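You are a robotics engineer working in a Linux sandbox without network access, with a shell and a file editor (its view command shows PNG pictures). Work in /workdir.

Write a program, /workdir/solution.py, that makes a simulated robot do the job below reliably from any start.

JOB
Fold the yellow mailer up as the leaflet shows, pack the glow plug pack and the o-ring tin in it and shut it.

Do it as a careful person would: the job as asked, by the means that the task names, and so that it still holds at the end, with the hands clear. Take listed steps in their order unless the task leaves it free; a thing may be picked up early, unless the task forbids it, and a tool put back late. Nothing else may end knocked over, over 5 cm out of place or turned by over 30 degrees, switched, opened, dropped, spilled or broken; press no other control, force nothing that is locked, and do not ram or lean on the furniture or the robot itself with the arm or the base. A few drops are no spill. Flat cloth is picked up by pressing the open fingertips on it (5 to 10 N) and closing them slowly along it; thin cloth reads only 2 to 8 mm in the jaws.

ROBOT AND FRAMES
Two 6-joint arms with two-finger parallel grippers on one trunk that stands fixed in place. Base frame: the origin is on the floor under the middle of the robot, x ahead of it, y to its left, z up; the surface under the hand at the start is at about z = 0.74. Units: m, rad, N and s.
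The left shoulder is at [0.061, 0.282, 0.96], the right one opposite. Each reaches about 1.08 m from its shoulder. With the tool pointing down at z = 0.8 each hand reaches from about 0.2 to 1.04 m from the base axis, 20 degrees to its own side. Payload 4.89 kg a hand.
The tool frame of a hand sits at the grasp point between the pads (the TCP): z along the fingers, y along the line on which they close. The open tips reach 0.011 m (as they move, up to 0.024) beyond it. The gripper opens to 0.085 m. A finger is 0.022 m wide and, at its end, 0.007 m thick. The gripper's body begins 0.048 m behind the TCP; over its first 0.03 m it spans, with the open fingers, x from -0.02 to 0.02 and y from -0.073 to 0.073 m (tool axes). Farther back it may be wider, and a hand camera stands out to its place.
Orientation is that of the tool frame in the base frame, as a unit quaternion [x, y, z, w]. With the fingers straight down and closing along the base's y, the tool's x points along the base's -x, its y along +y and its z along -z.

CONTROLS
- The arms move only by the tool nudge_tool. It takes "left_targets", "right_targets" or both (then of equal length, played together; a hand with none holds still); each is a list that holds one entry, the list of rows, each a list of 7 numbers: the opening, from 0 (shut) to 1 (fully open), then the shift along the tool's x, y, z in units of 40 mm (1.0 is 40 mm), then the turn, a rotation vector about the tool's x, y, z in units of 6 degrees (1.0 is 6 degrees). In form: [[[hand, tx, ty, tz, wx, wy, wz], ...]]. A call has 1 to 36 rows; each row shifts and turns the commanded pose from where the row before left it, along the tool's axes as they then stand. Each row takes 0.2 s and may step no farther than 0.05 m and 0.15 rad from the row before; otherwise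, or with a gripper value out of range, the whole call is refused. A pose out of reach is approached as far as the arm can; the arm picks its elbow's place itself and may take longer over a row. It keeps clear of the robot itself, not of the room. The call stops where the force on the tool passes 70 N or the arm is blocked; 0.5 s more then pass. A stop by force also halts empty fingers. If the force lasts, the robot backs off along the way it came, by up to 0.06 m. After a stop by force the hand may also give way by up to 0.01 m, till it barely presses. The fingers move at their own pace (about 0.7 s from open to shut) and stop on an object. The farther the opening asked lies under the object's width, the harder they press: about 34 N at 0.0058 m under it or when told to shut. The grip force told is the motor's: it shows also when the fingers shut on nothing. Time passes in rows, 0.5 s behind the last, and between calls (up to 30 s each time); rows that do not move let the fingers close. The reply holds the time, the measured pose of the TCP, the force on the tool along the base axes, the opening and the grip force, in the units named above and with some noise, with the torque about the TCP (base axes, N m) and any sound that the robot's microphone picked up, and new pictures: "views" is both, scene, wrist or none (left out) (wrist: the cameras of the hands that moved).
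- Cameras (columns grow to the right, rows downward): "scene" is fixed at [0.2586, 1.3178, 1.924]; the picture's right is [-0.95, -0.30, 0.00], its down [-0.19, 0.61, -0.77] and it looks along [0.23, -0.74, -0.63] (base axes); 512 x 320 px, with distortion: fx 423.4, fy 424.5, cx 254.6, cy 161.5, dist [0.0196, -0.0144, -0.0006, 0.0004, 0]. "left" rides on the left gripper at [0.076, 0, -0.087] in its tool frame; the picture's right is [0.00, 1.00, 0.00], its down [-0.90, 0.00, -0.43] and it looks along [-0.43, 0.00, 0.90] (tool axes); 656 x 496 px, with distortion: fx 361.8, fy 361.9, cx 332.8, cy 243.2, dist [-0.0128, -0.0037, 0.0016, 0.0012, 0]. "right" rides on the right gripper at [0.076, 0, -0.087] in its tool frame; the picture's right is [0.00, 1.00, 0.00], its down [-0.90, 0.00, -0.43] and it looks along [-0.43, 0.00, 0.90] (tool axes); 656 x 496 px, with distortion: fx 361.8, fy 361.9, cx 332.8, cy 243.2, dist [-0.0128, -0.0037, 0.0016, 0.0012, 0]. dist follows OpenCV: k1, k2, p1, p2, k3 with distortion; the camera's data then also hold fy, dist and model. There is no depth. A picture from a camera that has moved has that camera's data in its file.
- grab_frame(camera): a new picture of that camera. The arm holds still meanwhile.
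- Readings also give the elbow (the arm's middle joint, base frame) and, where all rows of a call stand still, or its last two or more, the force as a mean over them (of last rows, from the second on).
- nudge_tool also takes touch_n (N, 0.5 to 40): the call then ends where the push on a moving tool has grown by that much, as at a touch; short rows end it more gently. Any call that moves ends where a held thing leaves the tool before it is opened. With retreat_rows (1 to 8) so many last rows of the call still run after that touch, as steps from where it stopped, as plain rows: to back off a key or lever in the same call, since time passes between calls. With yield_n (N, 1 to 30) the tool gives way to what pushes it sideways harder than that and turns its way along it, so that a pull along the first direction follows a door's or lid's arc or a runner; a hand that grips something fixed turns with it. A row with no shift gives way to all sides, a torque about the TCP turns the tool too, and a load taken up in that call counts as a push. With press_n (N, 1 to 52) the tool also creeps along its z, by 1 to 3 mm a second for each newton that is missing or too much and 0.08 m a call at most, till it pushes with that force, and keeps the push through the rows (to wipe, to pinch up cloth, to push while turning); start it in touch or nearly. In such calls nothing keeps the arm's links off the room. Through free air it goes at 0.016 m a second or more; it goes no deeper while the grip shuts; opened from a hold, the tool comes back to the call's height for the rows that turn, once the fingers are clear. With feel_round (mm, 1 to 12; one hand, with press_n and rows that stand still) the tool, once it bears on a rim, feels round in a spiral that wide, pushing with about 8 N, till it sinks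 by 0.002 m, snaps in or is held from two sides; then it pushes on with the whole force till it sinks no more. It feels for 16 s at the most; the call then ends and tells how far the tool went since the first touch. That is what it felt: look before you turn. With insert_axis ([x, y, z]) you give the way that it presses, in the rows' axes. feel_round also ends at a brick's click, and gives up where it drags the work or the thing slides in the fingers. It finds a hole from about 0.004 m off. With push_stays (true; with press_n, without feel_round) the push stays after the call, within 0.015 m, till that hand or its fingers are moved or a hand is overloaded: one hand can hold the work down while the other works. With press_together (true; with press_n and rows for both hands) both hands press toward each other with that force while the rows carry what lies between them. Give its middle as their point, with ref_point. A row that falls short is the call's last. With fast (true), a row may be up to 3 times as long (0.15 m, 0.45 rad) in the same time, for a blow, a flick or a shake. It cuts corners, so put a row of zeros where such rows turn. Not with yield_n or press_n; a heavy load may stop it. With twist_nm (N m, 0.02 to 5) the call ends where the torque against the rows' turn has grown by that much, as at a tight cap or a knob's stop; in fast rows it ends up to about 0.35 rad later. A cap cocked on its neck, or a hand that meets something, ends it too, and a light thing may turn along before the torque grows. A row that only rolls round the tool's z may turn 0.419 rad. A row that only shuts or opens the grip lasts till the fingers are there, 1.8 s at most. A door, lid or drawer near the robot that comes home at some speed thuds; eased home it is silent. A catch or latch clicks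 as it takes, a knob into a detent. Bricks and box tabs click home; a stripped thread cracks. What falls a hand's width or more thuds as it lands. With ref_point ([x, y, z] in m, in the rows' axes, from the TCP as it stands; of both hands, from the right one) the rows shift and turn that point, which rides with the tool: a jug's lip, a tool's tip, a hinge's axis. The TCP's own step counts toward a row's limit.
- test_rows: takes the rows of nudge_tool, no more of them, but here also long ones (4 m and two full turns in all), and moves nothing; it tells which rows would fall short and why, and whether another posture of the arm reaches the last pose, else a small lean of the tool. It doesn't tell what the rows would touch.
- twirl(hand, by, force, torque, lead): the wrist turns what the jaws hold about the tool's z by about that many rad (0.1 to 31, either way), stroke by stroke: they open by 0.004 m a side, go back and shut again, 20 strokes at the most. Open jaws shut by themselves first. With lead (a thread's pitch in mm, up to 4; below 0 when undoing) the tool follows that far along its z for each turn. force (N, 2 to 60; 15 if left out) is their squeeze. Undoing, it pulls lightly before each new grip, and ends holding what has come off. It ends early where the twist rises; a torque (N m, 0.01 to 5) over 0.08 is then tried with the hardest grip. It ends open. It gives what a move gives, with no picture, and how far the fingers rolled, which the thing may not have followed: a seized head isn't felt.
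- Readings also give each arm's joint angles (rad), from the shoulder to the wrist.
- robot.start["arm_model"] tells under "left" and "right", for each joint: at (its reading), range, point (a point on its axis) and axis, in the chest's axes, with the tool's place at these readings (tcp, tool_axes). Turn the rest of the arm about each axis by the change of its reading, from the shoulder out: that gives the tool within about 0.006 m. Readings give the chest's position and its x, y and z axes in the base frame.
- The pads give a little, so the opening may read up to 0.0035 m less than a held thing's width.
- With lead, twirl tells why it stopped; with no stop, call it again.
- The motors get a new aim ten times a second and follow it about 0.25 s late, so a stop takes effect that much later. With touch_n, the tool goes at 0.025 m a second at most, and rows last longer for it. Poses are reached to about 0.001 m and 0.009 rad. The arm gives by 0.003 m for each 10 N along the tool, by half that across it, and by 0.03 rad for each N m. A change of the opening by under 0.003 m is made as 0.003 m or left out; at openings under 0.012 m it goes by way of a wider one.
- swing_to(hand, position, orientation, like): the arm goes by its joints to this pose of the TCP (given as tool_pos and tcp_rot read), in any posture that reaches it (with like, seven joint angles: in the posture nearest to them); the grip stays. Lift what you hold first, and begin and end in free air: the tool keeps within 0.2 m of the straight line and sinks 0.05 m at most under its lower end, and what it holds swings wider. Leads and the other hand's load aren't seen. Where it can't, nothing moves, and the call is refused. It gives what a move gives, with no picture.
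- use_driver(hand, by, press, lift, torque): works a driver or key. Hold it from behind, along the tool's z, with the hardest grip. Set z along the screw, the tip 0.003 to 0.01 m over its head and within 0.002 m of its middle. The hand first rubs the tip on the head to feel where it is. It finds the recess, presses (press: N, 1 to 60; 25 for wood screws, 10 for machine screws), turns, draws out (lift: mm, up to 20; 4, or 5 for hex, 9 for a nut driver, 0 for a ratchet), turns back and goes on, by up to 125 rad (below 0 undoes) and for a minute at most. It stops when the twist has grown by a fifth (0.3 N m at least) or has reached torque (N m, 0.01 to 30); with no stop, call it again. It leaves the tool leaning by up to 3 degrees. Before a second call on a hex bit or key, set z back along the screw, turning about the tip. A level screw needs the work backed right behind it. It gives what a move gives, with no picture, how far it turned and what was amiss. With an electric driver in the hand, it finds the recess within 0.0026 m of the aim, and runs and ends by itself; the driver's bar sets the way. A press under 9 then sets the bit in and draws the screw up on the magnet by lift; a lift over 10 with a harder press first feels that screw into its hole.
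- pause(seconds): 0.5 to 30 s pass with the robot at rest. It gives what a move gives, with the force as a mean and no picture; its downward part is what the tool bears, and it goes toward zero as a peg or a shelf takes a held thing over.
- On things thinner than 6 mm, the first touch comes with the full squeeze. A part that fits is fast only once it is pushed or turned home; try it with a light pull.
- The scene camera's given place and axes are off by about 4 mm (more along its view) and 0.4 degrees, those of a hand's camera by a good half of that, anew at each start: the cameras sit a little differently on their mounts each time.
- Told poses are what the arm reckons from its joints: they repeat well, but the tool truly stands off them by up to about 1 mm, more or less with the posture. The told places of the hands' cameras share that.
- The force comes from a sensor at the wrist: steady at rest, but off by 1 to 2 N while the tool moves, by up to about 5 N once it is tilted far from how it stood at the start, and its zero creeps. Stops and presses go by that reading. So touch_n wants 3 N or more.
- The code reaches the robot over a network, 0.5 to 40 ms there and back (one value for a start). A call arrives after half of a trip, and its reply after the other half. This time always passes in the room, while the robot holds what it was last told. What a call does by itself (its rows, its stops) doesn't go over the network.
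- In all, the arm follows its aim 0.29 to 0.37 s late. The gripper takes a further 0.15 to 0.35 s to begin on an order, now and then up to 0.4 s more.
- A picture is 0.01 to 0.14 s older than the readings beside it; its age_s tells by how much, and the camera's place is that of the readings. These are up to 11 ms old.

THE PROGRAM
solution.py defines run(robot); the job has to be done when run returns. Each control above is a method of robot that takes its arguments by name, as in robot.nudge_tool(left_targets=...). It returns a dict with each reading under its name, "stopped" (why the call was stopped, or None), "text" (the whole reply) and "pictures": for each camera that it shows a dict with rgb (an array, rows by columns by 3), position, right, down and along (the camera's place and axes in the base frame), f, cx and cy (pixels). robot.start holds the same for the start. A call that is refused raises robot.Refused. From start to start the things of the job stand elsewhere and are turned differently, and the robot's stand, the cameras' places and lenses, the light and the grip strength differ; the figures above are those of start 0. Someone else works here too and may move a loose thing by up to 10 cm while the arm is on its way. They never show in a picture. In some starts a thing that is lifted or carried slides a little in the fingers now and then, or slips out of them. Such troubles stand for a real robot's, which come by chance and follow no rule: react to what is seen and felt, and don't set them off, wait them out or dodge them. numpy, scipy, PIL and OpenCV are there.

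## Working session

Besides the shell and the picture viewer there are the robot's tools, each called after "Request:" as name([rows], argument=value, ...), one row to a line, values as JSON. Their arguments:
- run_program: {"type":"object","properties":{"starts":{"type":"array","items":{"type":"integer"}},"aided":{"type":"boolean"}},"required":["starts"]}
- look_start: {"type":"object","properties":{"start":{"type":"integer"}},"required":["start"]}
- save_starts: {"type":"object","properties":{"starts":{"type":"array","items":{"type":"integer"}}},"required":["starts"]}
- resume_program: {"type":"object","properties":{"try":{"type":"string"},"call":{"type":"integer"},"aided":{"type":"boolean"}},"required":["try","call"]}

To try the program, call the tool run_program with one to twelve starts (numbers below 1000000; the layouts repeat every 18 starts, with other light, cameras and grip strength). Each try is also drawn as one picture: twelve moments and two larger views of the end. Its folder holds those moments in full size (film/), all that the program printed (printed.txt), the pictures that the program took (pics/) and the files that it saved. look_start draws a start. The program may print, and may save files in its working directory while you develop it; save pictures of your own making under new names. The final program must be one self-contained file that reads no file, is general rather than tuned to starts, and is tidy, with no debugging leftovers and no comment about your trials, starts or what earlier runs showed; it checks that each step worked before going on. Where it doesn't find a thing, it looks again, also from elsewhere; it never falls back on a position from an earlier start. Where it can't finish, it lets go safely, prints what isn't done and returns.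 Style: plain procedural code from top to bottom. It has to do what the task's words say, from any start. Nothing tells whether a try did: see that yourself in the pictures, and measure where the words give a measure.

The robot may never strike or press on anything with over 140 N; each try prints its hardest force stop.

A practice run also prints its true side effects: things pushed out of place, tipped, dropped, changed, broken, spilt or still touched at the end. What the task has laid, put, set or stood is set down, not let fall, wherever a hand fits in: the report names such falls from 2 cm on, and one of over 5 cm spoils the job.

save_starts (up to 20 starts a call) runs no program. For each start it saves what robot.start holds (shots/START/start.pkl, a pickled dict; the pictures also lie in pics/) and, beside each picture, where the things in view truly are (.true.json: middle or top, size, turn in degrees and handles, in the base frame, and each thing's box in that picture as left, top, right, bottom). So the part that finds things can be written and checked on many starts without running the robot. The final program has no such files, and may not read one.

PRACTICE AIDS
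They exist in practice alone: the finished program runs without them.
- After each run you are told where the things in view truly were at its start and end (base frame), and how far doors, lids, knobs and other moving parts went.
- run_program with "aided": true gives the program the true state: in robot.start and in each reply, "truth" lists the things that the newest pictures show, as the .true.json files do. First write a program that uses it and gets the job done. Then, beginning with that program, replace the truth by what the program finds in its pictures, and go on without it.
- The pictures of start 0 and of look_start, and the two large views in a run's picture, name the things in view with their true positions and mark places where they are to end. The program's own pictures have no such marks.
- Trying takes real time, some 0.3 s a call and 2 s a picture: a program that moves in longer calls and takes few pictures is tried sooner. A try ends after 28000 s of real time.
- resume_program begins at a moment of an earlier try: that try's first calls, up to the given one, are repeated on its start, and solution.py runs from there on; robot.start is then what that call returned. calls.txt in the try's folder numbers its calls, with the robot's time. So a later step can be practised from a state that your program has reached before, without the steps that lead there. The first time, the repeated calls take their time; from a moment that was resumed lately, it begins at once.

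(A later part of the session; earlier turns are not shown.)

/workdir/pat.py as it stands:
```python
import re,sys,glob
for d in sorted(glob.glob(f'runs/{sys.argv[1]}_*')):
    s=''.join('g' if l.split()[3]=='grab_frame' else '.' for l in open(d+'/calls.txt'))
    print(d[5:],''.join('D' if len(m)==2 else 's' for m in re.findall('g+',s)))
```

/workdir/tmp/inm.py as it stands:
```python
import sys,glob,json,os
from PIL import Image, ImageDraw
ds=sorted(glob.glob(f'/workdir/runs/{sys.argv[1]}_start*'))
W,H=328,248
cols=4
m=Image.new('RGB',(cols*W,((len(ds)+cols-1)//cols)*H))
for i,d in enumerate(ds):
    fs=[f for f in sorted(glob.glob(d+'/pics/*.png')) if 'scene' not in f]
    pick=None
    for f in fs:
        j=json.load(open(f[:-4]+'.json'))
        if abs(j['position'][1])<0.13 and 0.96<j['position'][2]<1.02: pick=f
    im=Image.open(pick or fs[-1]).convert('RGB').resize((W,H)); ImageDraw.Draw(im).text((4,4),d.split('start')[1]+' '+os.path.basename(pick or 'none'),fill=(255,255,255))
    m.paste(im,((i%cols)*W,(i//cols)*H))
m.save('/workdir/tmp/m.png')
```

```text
truly, at the end (base frame, m): yellow mailer left wall top middle [0.557, 0.081, 0.8], turned to 93.5 degrees (shut 90.0, open 0.0); yellow mailer right wall top middle [0.56, -0.079, 0.8], turned to 94.0 degrees (shut 90.0, open 0.0); yellow mailer left outer wall middle [0.557, 0.084, 0.771], turned to 89.5 degrees (shut 90.0, open 0.0); yellow mailer right outer wall middle [0.56, -0.083, 0.771], turned to 89.5 degrees (shut 90.0, open 0.0); yellow mailer left lid wing middle [0.558, 0.073, 0.777], turned to 89.0 degrees (shut 90.0, open 0.0); yellow mailer right lid wing middle [0.561, -0.072, 0.777], turned to 89.0 degrees (shut 90.0, open 0.0); yellow mailer left inner wall middle [0.557, 0.077,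 0.771], turned to 85.8 degrees (shut 90.0, open 0.0); yellow mailer right inner wall middle [0.56, -0.076, 0.771], turned to 85.3 degrees (shut 90.0, open 0.0); yellow mailer lid middle [0.559, 0.001, 0.798], turned to 91.5 degrees (shut 90.0, open 0.0); yellow mailer front wall middle [0.506, 0.0, 0.771], turned to 89.4 degrees (shut 90.0, open 0.0); yellow mailer tuck flap middle [0.509, 0.0, 0.77], turned to 88.1 degrees (shut 90.0, open 0.0); yellow mailer back wall middle [0.609, 0.002, 0.771], turned to 91.0 degrees (shut 90.0, open 0.0)
truly, parts that move: yellow mailer right inner wall turns from 90 (shut) to 0 (open) degrees: -0 at the start, -0 to 109.1 on the way, 85.3 at the end; yellow mailer right back ear turns from 90 (shut) to 0 (open) degrees: 0 at the start, -2.5 to 144.5 on the way, 89.5 at the end; yellow mailer right wall top turns from 90 (shut) to 0 (open) degrees: -0 at the start, -0 to 98.8 on the way, 94 at the end; yellow mailer right lid wing turns from 90 (shut) to 0 (open) degrees: 0 at the start, 0 to 148.6 on the way, 89 at the end; yellow mailer right outer wall turns from 90 (shut) to 0 (open) degrees: -0 at the start, -0 to 90.4 on the way, 89.5 at the end; yellow mailer right front ear turns from 90 (shut) to 0 (open) degrees: -0 at the start, -6 to 146.1 on the way, 89.4 at the end; yellow mailer back wall turns from 90 (shut) to 0 (open) degrees: -0 at the start, -0.1 to 135.7 on the way, 91 at the end; yellow mailer lid turns from 90 (shut) to 0 (open) degrees: -0 at the start, -5.5 to 91.5 on the way, 91.5 at the end
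The mailer is folded, packed and shut.

start 315: the program ran to its end; ended at 671 s after 333 calls; force stops 0; side effects: none; picture: runs/075_start315/film.png
truly, at the start (base frame, m): yellow mailer middle [0.696, -0.153, 0.741], turned -13.0 degrees; glow plug pack middle [0.553, 0.292, 0.748], turned 155.0 degrees; yellow mailer inside top [0.697, -0.149, 0.743], turned -13.0 degrees; o-ring tin middle [0.779, -0.377, 0.748], turned 47.0 degrees; yellow mailer left lid wing middle [0.641, 0.025, 0.741], turned to 0.0 degrees (shut 90.0, open 0.0); yellow mailer tuck flap middle [0.748, 0.078, 0.741], turned to -0.0 degrees (shut 90.0, open 0.0); yellow mailer left back ear middle [0.614, -0.052, 0.741], turned to 0.0 degrees (shut 90.0, open 0.0); yellow mailer left front ear middle [0.579, -0.208, 0.741], turned to -0.0 degrees (shut 90.0, open 0.0); yellow mailer lid middle [0.732, 0.004, 0.741], turned to -0.0 degrees (shut 90.0, open 0.0); yellow mailer front wall middle [0.678, -0.231, 0.741], turned to 0.0 degrees (shut 90.0, open 0.0); yellow mailer left inner wall middle [0.523, -0.113, 0.741], turned to -0.0 degrees (shut 90.0, open 0.0); yellow mailer left wall top middle [0.554, -0.12, 0.741], turned to -0.0 degrees (shut 90.0, open 0.0); yellow mailer left outer wall middle [0.586, -0.128, 0.741], turned to -0.0 degrees (shut 90.0, open 0.0); yellow mailer back wall middle [0.714, -0.074, 0.741], turned to -0.0 degrees (shut 90.0, open 0.0); yellow mailer right front ear middle [0.778, -0.253, 0.741], turned to -0.0 degrees (shut 90.0, open 0.0); yellow mailer right lid wing middle [0.823, -0.017, 0.741], turned to 0.0 degrees (shut 90.0, open 0.0)
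truly, at the end (base frame, m): yellow mailer right wall top middle [0.562, -0.081, 0.8], turned to 94.7 degrees (shut 90.0, open 0.0); yellow mailer left wall top middle [0.559, 0.079, 0.8], turned to 92.5 degrees (shut 90.0, open 0.0); yellow mailer right front ear middle [0.533, -0.082, 0.77], turned to 89.4 degrees (shut 90.0, open 0.0); yellow mailer right outer wall middle [0.562, -0.085, 0.771], turned to 89.6 degrees (shut 90.0, open 0.0); yellow mailer right lid wing middle [0.563, -0.074, 0.777], turned to 88.9 degrees (shut 90.0, open 0.0); yellow mailer left outer wall middle [0.559, 0.082, 0.771], turned to 89.5 degrees (shut 90.0, open 0.0); yellow mailer left lid wing middle [0.56, 0.071, 0.777], turned to 88.9 degrees (shut 90.0, open 0.0); yellow mailer right inner wall middle [0.562, -0.078, 0.771], turned to 84.6 degrees (shut 90.0, open 0.0); yellow mailer left inner wall middle [0.559, 0.075, 0.772], turned to 86.8 degrees (shut 90.0, open 0.0); yellow mailer lid middle [0.561, -0.001, 0.799], turned to 90.7 degrees (shut 90.0, open 0.0); yellow mailer tuck flap middle [0.512, -0.002, 0.771], turned to 88.9 degrees (shut 90.0, open 0.0); yellow mailer front wall middle [0.509, -0.002, 0.771], turned to 89.2 degrees (shut 90.0, open 0.0); yellow mailer back wall middle [0.611, 0.0, 0.771], turned to 91.2 degrees (shut 90.0, open 0.0)
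truly, parts that move: yellow mailer left lid wing turns from 90 (shut) to 0 (open) degrees: 0 at the start, 0 to 148.1 on the way, 88.9 at the end; yellow mailer tuck flap turns from 90 (shut) to 0 (open) degrees: -0 at the start, -0.1 to 114 on the way, 88.9 at the end; yellow mailer left back ear turns from 90 (shut) to 0 (open) degrees: 0 at the start, -2.2 to 145.6 on the way, 89.5 at the end; yellow mailer left front ear turns from 90 (shut) to 0 (open) degrees: -0 at the start, -10.6 to 146.8 on the way, 89.4 at the end; yellow mailer lid turns from 90 (shut) to 0 (open) degrees: -0 at the start, -2.9 to 90.7 on the way, 90.7 at the end; yellow mailer front wall turns from 90 (shut) to 0 (open) degrees: 0 at the start, -2.6 to 139.9 on the way, 89.2 at the end; yellow mailer left inner wall turns from 90 (shut) to 0 (open) degrees: -0 at the start, -0 to 109.8 on the way, 86.8 at the end; yellow mailer left wall top turns from 90 (shut) to 0 (open) degrees: -0 at the start, -0 to 94.1 on the way, 92.5 at the end
The mailer is folded, packed and shut.

start 316: the program ran to its end; ended at 687 s after 342 calls; force stops 0; side effects: none; picture: runs/075_start316/film.png
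truly, at the start (base frame, m): yellow mailer middle [0.808, -0.043, 0.741], turned -175.0 degrees; glow plug pack middle [0.744, 0.255, 0.748], turned -31.0 degrees; yellow mailer inside top [0.809, -0.047, 0.743], turned -175.0 degrees; o-ring tin middle [0.823, -0.404, 0.748], turned -94.0 degrees; yellow mailer right front ear middle [0.699, 0.027, 0.741], turned to -0.0 degrees (shut 90.0, open 0.0); yellow mailer front wall middle [0.801, 0.038, 0.741], turned to 0.0 degrees (shut 90.0, open 0.0); yellow mailer right inner wall middle [0.631, -0.059, 0.741], turned to -0.0 degrees (shut 90.0, open 0.0); yellow mailer right wall top middle [0.663, -0.056, 0.741], turned to -0.0 degrees (shut 90.0, open 0.0); yellow mailer right outer wall middle [0.696, -0.053, 0.741], turned to -0.0 degrees (shut 90.0, open 0.0); yellow mailer left front ear middle [0.903, 0.046, 0.741], turned to -0.0 degrees (shut 90.0, open 0.0)
truly, at the end (base frame, m): yellow mailer right wall top middle [0.661, -0.078, 0.8], turned to 94.8 degrees (shut 90.0, open 0.0); yellow mailer left wall top middle [0.671, 0.082, 0.8], turned to 93.2 degrees (shut 90.0, open 0.0); yellow mailer right outer wall middle [0.661, -0.082, 0.771], turned to 89.6 degrees (shut 90.0, open 0.0); yellow mailer right lid wing middle [0.663, -0.07, 0.777], turned to 88.9 degrees (shut 90.0, open 0.0); yellow mailer right inner wall middle [0.662, -0.074, 0.771], turned to 84.4 degrees (shut 90.0, open 0.0); yellow mailer left outer wall middle [0.671, 0.085, 0.771], turned to 89.5 degrees (shut 90.0, open 0.0); yellow mailer left lid wing middle [0.671, 0.074, 0.777], turned to 88.9 degrees (shut 90.0, open 0.0); yellow mailer left inner wall middle [0.67, 0.078, 0.771], turned to 86.1 degrees (shut 90.0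, open 0.0); yellow mailer lid middle [0.667, 0.002, 0.799], turned to 91.2 degrees (shut 90.0, open 0.0); yellow mailer front wall middle [0.614, 0.005, 0.771], turned to 89.4 degrees (shut 90.0, open 0.0); yellow mailer tuck flap middle [0.617, 0.005, 0.771], turned to 88.3 degrees (shut 90.0, open 0.0); yellow mailer back wall middle [0.717, -0.001, 0.771], turned to 91.0 degrees (shut 90.0, open 0.0)
truly, parts that move: yellow mailer right front ear turns from 90 (shut) to 0 (open) degrees: -0 at the start, -14.3 to 146.1 on the way, 89.4 at the end; yellow mailer front wall turns from 90 (shut) to 0 (open) degrees: 0 at the start, -2.7 to 141.7 on the way, 89.4 at the end; yellow mailer right inner wall turns from 90 (shut) to 0 (open) degrees: -0 at the start, -0 to 108.4 on the way, 84.4 at the end; yellow mailer right wall top turns from 90 (shut) to 0 (open) degrees: -0 at the start, -0 to 99 on the way, 94.8 at the end; yellow mailer right outer wall turns from 90 (shut) to 0 (open) degrees: -0 at the start, -0 to 90.4 on the way, 89.6 at the end; yellow mailer left front ear turns from 90 (shut) to 0 (open) degrees: -0 at the start, -14.3 to 148.7 on the way, 89.4 at the end; yellow mailer lid turns from 90 (shut) to 0 (open) degrees: -0 at the start, -5.9 to 91.2 on the way, 91.2 at the end; yellow mailer left lid wing turns from 90 (shut) to 0 (open) degrees: 0 at the start, 0 to 146.5 on the way, 88.9 at the end
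The mailer is folded, packed and shut.

start 317: the program ran to its end; ended at 674 s after 342 calls; force stops 0; side effects: none; picture: runs/075_start317/film.png
truly, at the start (base frame, m): yellow mailer middle [0.614, 0.056, 0.741], turned -108.0 degrees; glow plug pack middle [0.672, 0.321, 0.748], turned 4.0 degrees; yellow mailer inside top [0.618, 0.055, 0.743], turned -108.0 degrees; o-ring tin middle [0.578, -0.255, 0.748], turned 176.0 degrees; yellow mailer left inner wall middle [0.668, 0.226, 0.741], turned to -0.0 degrees (shut 90.0, open 0.0); yellow mailer left wall top middle [0.658, 0.196, 0.741], turned to -0.0 degrees (shut 90.0, open 0.0); yellow mailer right inner wall middle [0.56, -0.113, 0.741], turned to -0.0 degrees (shut 90.0, open 0.0); yellow mailer right wall top middle [0.57, -0.083, 0.741], turned to -0.0 degrees (shut 90.0, open 0.0); yellow mailer left outer wall middle [0.648, 0.164, 0.741], turned to -0.0 degrees (shut 90.0, open 0.0); yellow mailer left front ear middle [0.569, 0.178, 0.741], turned to -0.0 degrees (shut 90.0, open 0.0); yellow mailer right outer wall middle [0.58, -0.051, 0.741], turned to -0.0 degrees (shut 90.0, open 0.0); yellow mailer right front ear middle [0.507, -0.017, 0.741], turned to -0.0 degrees (shut 90.0, open 0.0); yellow mailer right back ear middle [0.659, -0.065, 0.741], turned to 0.0 degrees (shut 90.0, open 0.0); yellow mailer left back ear middle [0.721, 0.13, 0.741], turned to 0.0 degrees (shut 90.0, open 0.0); yellow mailer right lid wing middle [0.739, -0.081, 0.741], turned to 0.0 degrees (shut 90.0, open 0.0); yellow mailer left lid wing middle [0.796, 0.097, 0.741], turned to 0.0 degrees (shut 90.0, open 0.0)
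truly, at the end (base frame, m): yellow mailer right wall top middle [0.614, -0.074, 0.8], turned to 93.7 degrees (shut 90.0, open 0.0); yellow mailer left wall top middle [0.616, 0.086, 0.8], turned to 93.4 degrees (shut 90.0, open 0.0); yellow mailer right outer wall middle [0.614, -0.077, 0.771], turned to 89.5 degrees (shut 90.0, open 0.0); yellow mailer right lid wing middle [0.615, -0.066, 0.777], turned to 88.9 degrees (shut 90.0, open 0.0); yellow mailer left outer wall middle [0.616, 0.09, 0.771], turned to 89.5 degrees (shut 90.0, open 0.0); yellow mailer left lid wing middle [0.617, 0.079, 0.777], turned to 88.9 degrees (shut 90.0, open 0.0); yellow mailer right inner wall middle [0.614, -0.07, 0.771], turned to 85.6 degrees (shut 90.0, open 0.0); yellow mailer left inner wall middle [0.616, 0.083, 0.771], turned to 85.9 degrees (shut 90.0, open 0.0); yellow mailer lid middle [0.615, 0.006, 0.799], turned to 91.2 degrees (shut 90.0, open 0.0); yellow mailer front wall middle [0.563, 0.007, 0.771], turned to 89.4 degrees (shut 90.0, open 0.0); yellow mailer tuck flap middle [0.566, 0.007, 0.771], turned to 88.4 degrees (shut 90.0, open 0.0); yellow mailer back wall middle [0.666, 0.005, 0.771], turned to 91.1 degrees (shut 90.0, open 0.0)
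truly, parts that move: yellow mailer left inner wall turns from 90 (shut) to 0 (open) degrees: -0 at the start, -0 to 107.2 on the way, 85.9 at the end; yellow mailer left wall top turns from 90 (shut) to 0 (open) degrees: -0 at the start, -0 to 94.8 on the way, 93.4 at the end; yellow mailer right inner wall turns from 90 (shut) to 0 (open) degrees: -0 at the start, -0 to 108.3 on the way, 85.6 at the end; yellow mailer right wall top turns from 90 (shut) to 0 (open) degrees: -0 at the start, -0 to 99 on the way, 93.7 at the end; yellow mailer left outer wall turns from 90 (shut) to 0 (open) degrees: -0 at the start, -0 to 90.4 on the way, 89.5 at the end; yellow mailer left front ear turns from 90 (shut) to 0 (open) degrees: -0 at the start, -13.8 to 143.4 on the way, 89.4 at the end; yellow mailer right outer wall turns from 90 (shut) to 0 (open) degrees: -0 at the start, -0 to 90.4 on the way, 89.5 at the end; yellow mailer right front ear turns from 90 (shut) to 0 (open) degrees: -0 at the start, -13.8 to 147.9 on the way, 89.4 at the end
The mailer is folded, packed and shut.
```

```bash
cd /workdir; python pat.py 075; python tmp/inm.py 075
```

```text
075_start306 DDDDDDDDssDDDDDDDDDDDDDssDsssDsDDDD
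075_start307 DDDDDDDDssssDDDDDDDDDDDDDssDssDssDsssDsDDDD
075_start308 DDDDDDDDssssDDDDDDDDDDDDDssDsssDsDDDD
075_start309 DDDDDDDDssDDDDDDDDDDDDDssDsssssDsDDDD
075_start310 DDDDDDDDssDDDDDDDDDDDDDssDsssDsDDDD
075_start311 DDDDDDDDssDDDDDDDDDDDDDDssDssDssDsssDsDDDD
075_start312 DDDDDDDDDDDDDDDDDDDDDssDsssDsDDDD
075_start313 DDDDDDDDssDDDDDDDDDDDDDssDsssDsDDDD
075_start314 DDDDDDDDssssDDDDDDDDDDDDDssDsssDsDDDD
075_start315 DDDDDDDDssDDDDDDDDDDDDDDssDsssDsDDDD
075_start316 DDDDDDDDssDDDDDDDDDDDDDDssDsssDsDDDD
075_start317 DDDDDDDDssssDDDDDDDDDDDDDssDsssDsDDDD
```

View /workdir/tmp/m.png

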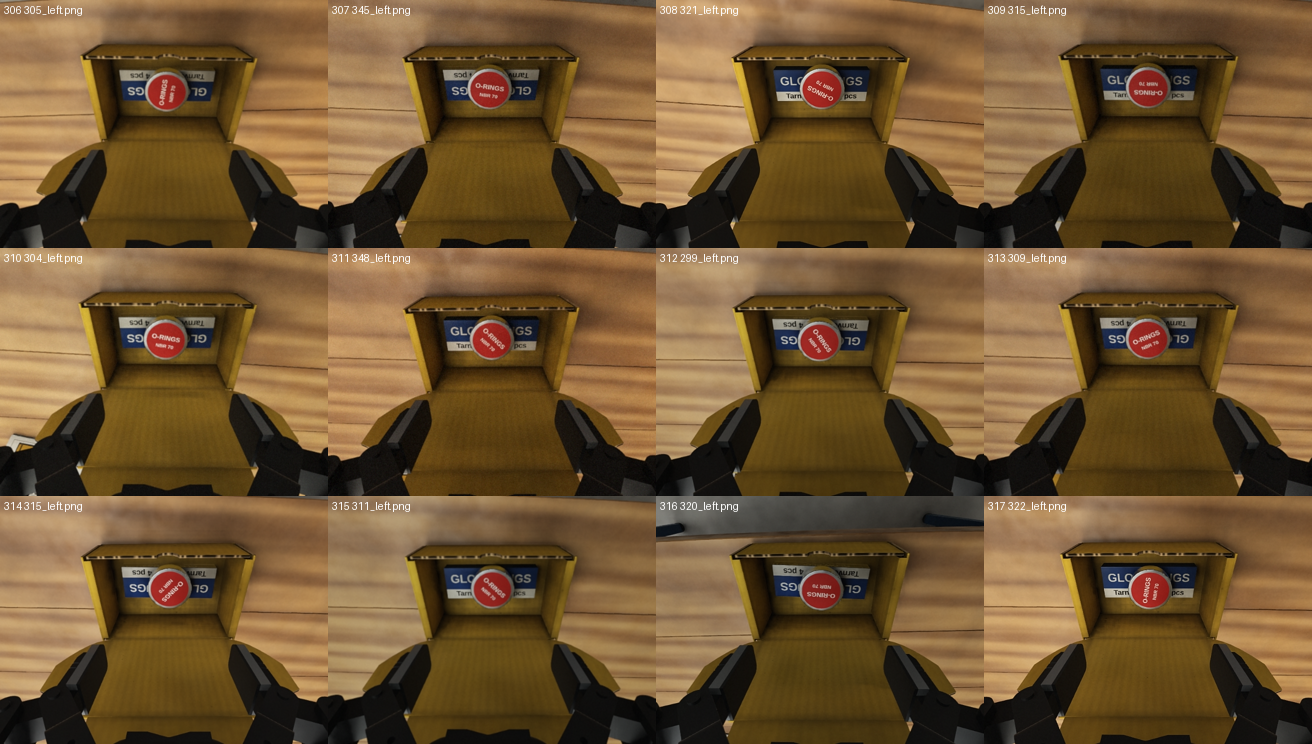

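```bash
cd /workdir && python - <<'EOF'
import glob
from PIL import Image, ImageDraw
W,H=218,165
rows=[]
for st,sl in ((307,[-26,-25,-23,-21,-17,-14]),(311,[-26,-25,-23,-21,-17,-14]),(309,[-16,-15,-14,-13,-12,-9])):
    fs=[f for f in sorted(glob.glob(f'runs/075_start{st}/pics/*.png'))]
    rows.append([(st,fs[i]) for i in sl])
m=Image.new('RGB',(6*W,3*H))
for r,row in enumerate(rows):
    for c,(st,f) in enumerate(row):
        im=Image.open(f).convert('RGB').resize((W,H)); ImageDraw.Draw(im).text((4,4),f'{st} '+f.split('/')[-1],fill=(255,255,255)); m.paste(im,(c*W,r*H))
m.save('tmp/m.png')
EOF
```

```text
(no output)
```

View /workdir/tmp/m.png

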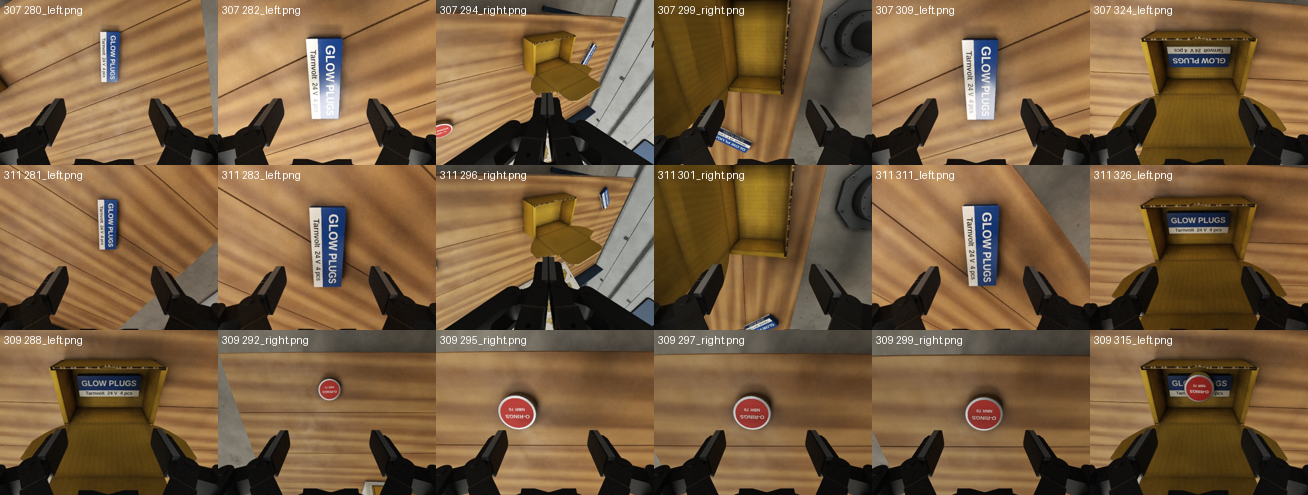

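View /workdir/runs/075_start317/film.png

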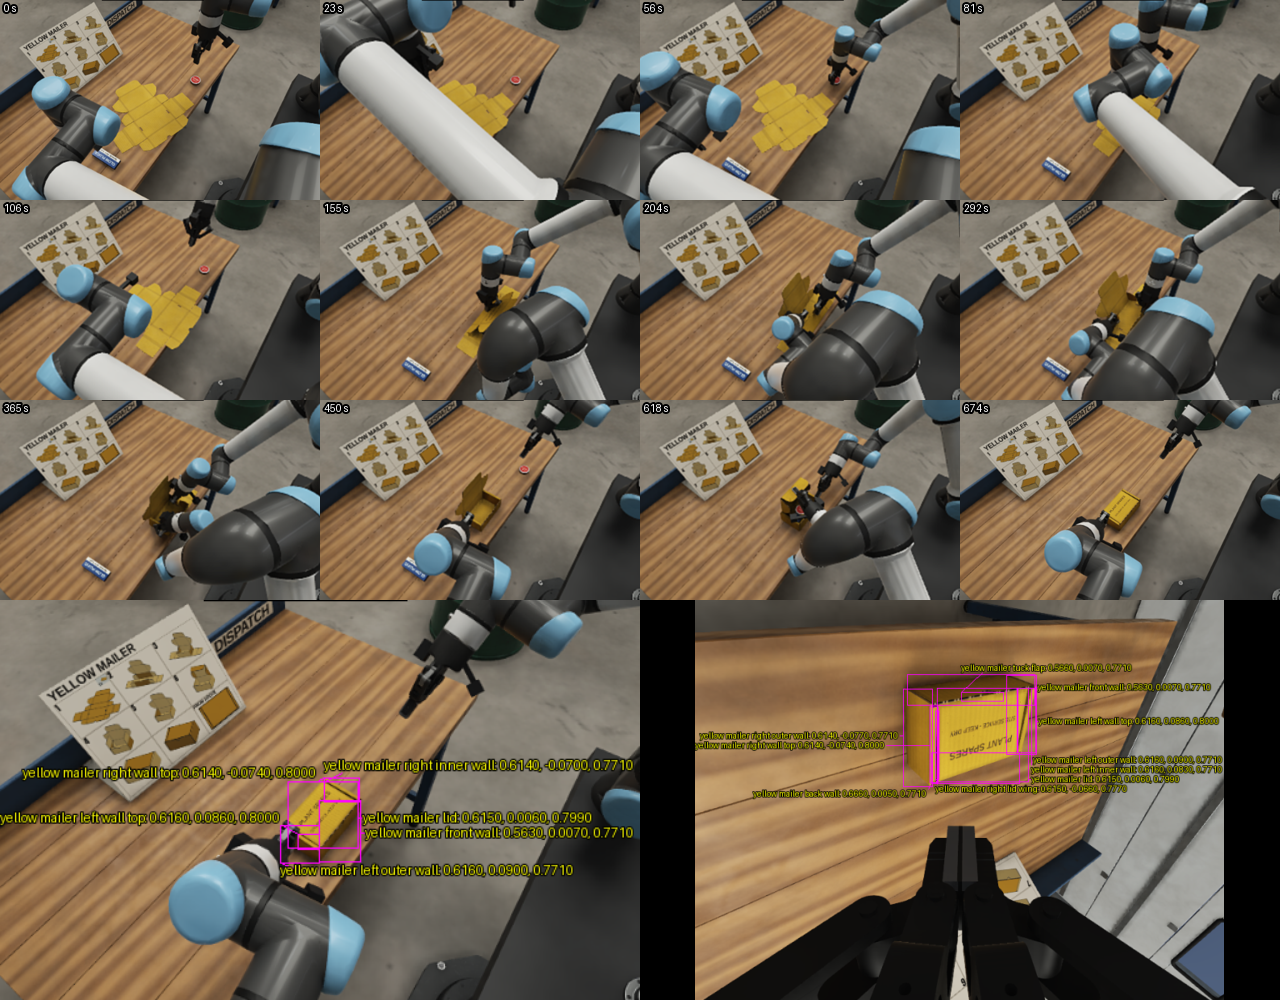

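```bash
cd /workdir && cmp solution.py runs/075_start317/solution.py && echo "solution.py is the validated file"; grep -n "open(\|truth\|pickle\|#dev\|say(\|keep(\|show(\|compare(" solution.py; grep -n "^import\|^from\|print(" solution.py; wc -l solution.py
```

```text
solution.py is the validated file
8:import itertools
9:import re
11:import cv2
12:import numpy as np
13:from scipy.spatial.transform import Rotation
14:from scipy.stats import siegelslopes
1347:        print('The mailer is folded, packed and shut.')
1350:        print(f'Stopped: {trouble}. Not done: {", ".join(left_to_do)}.')
1350 solution.py
```

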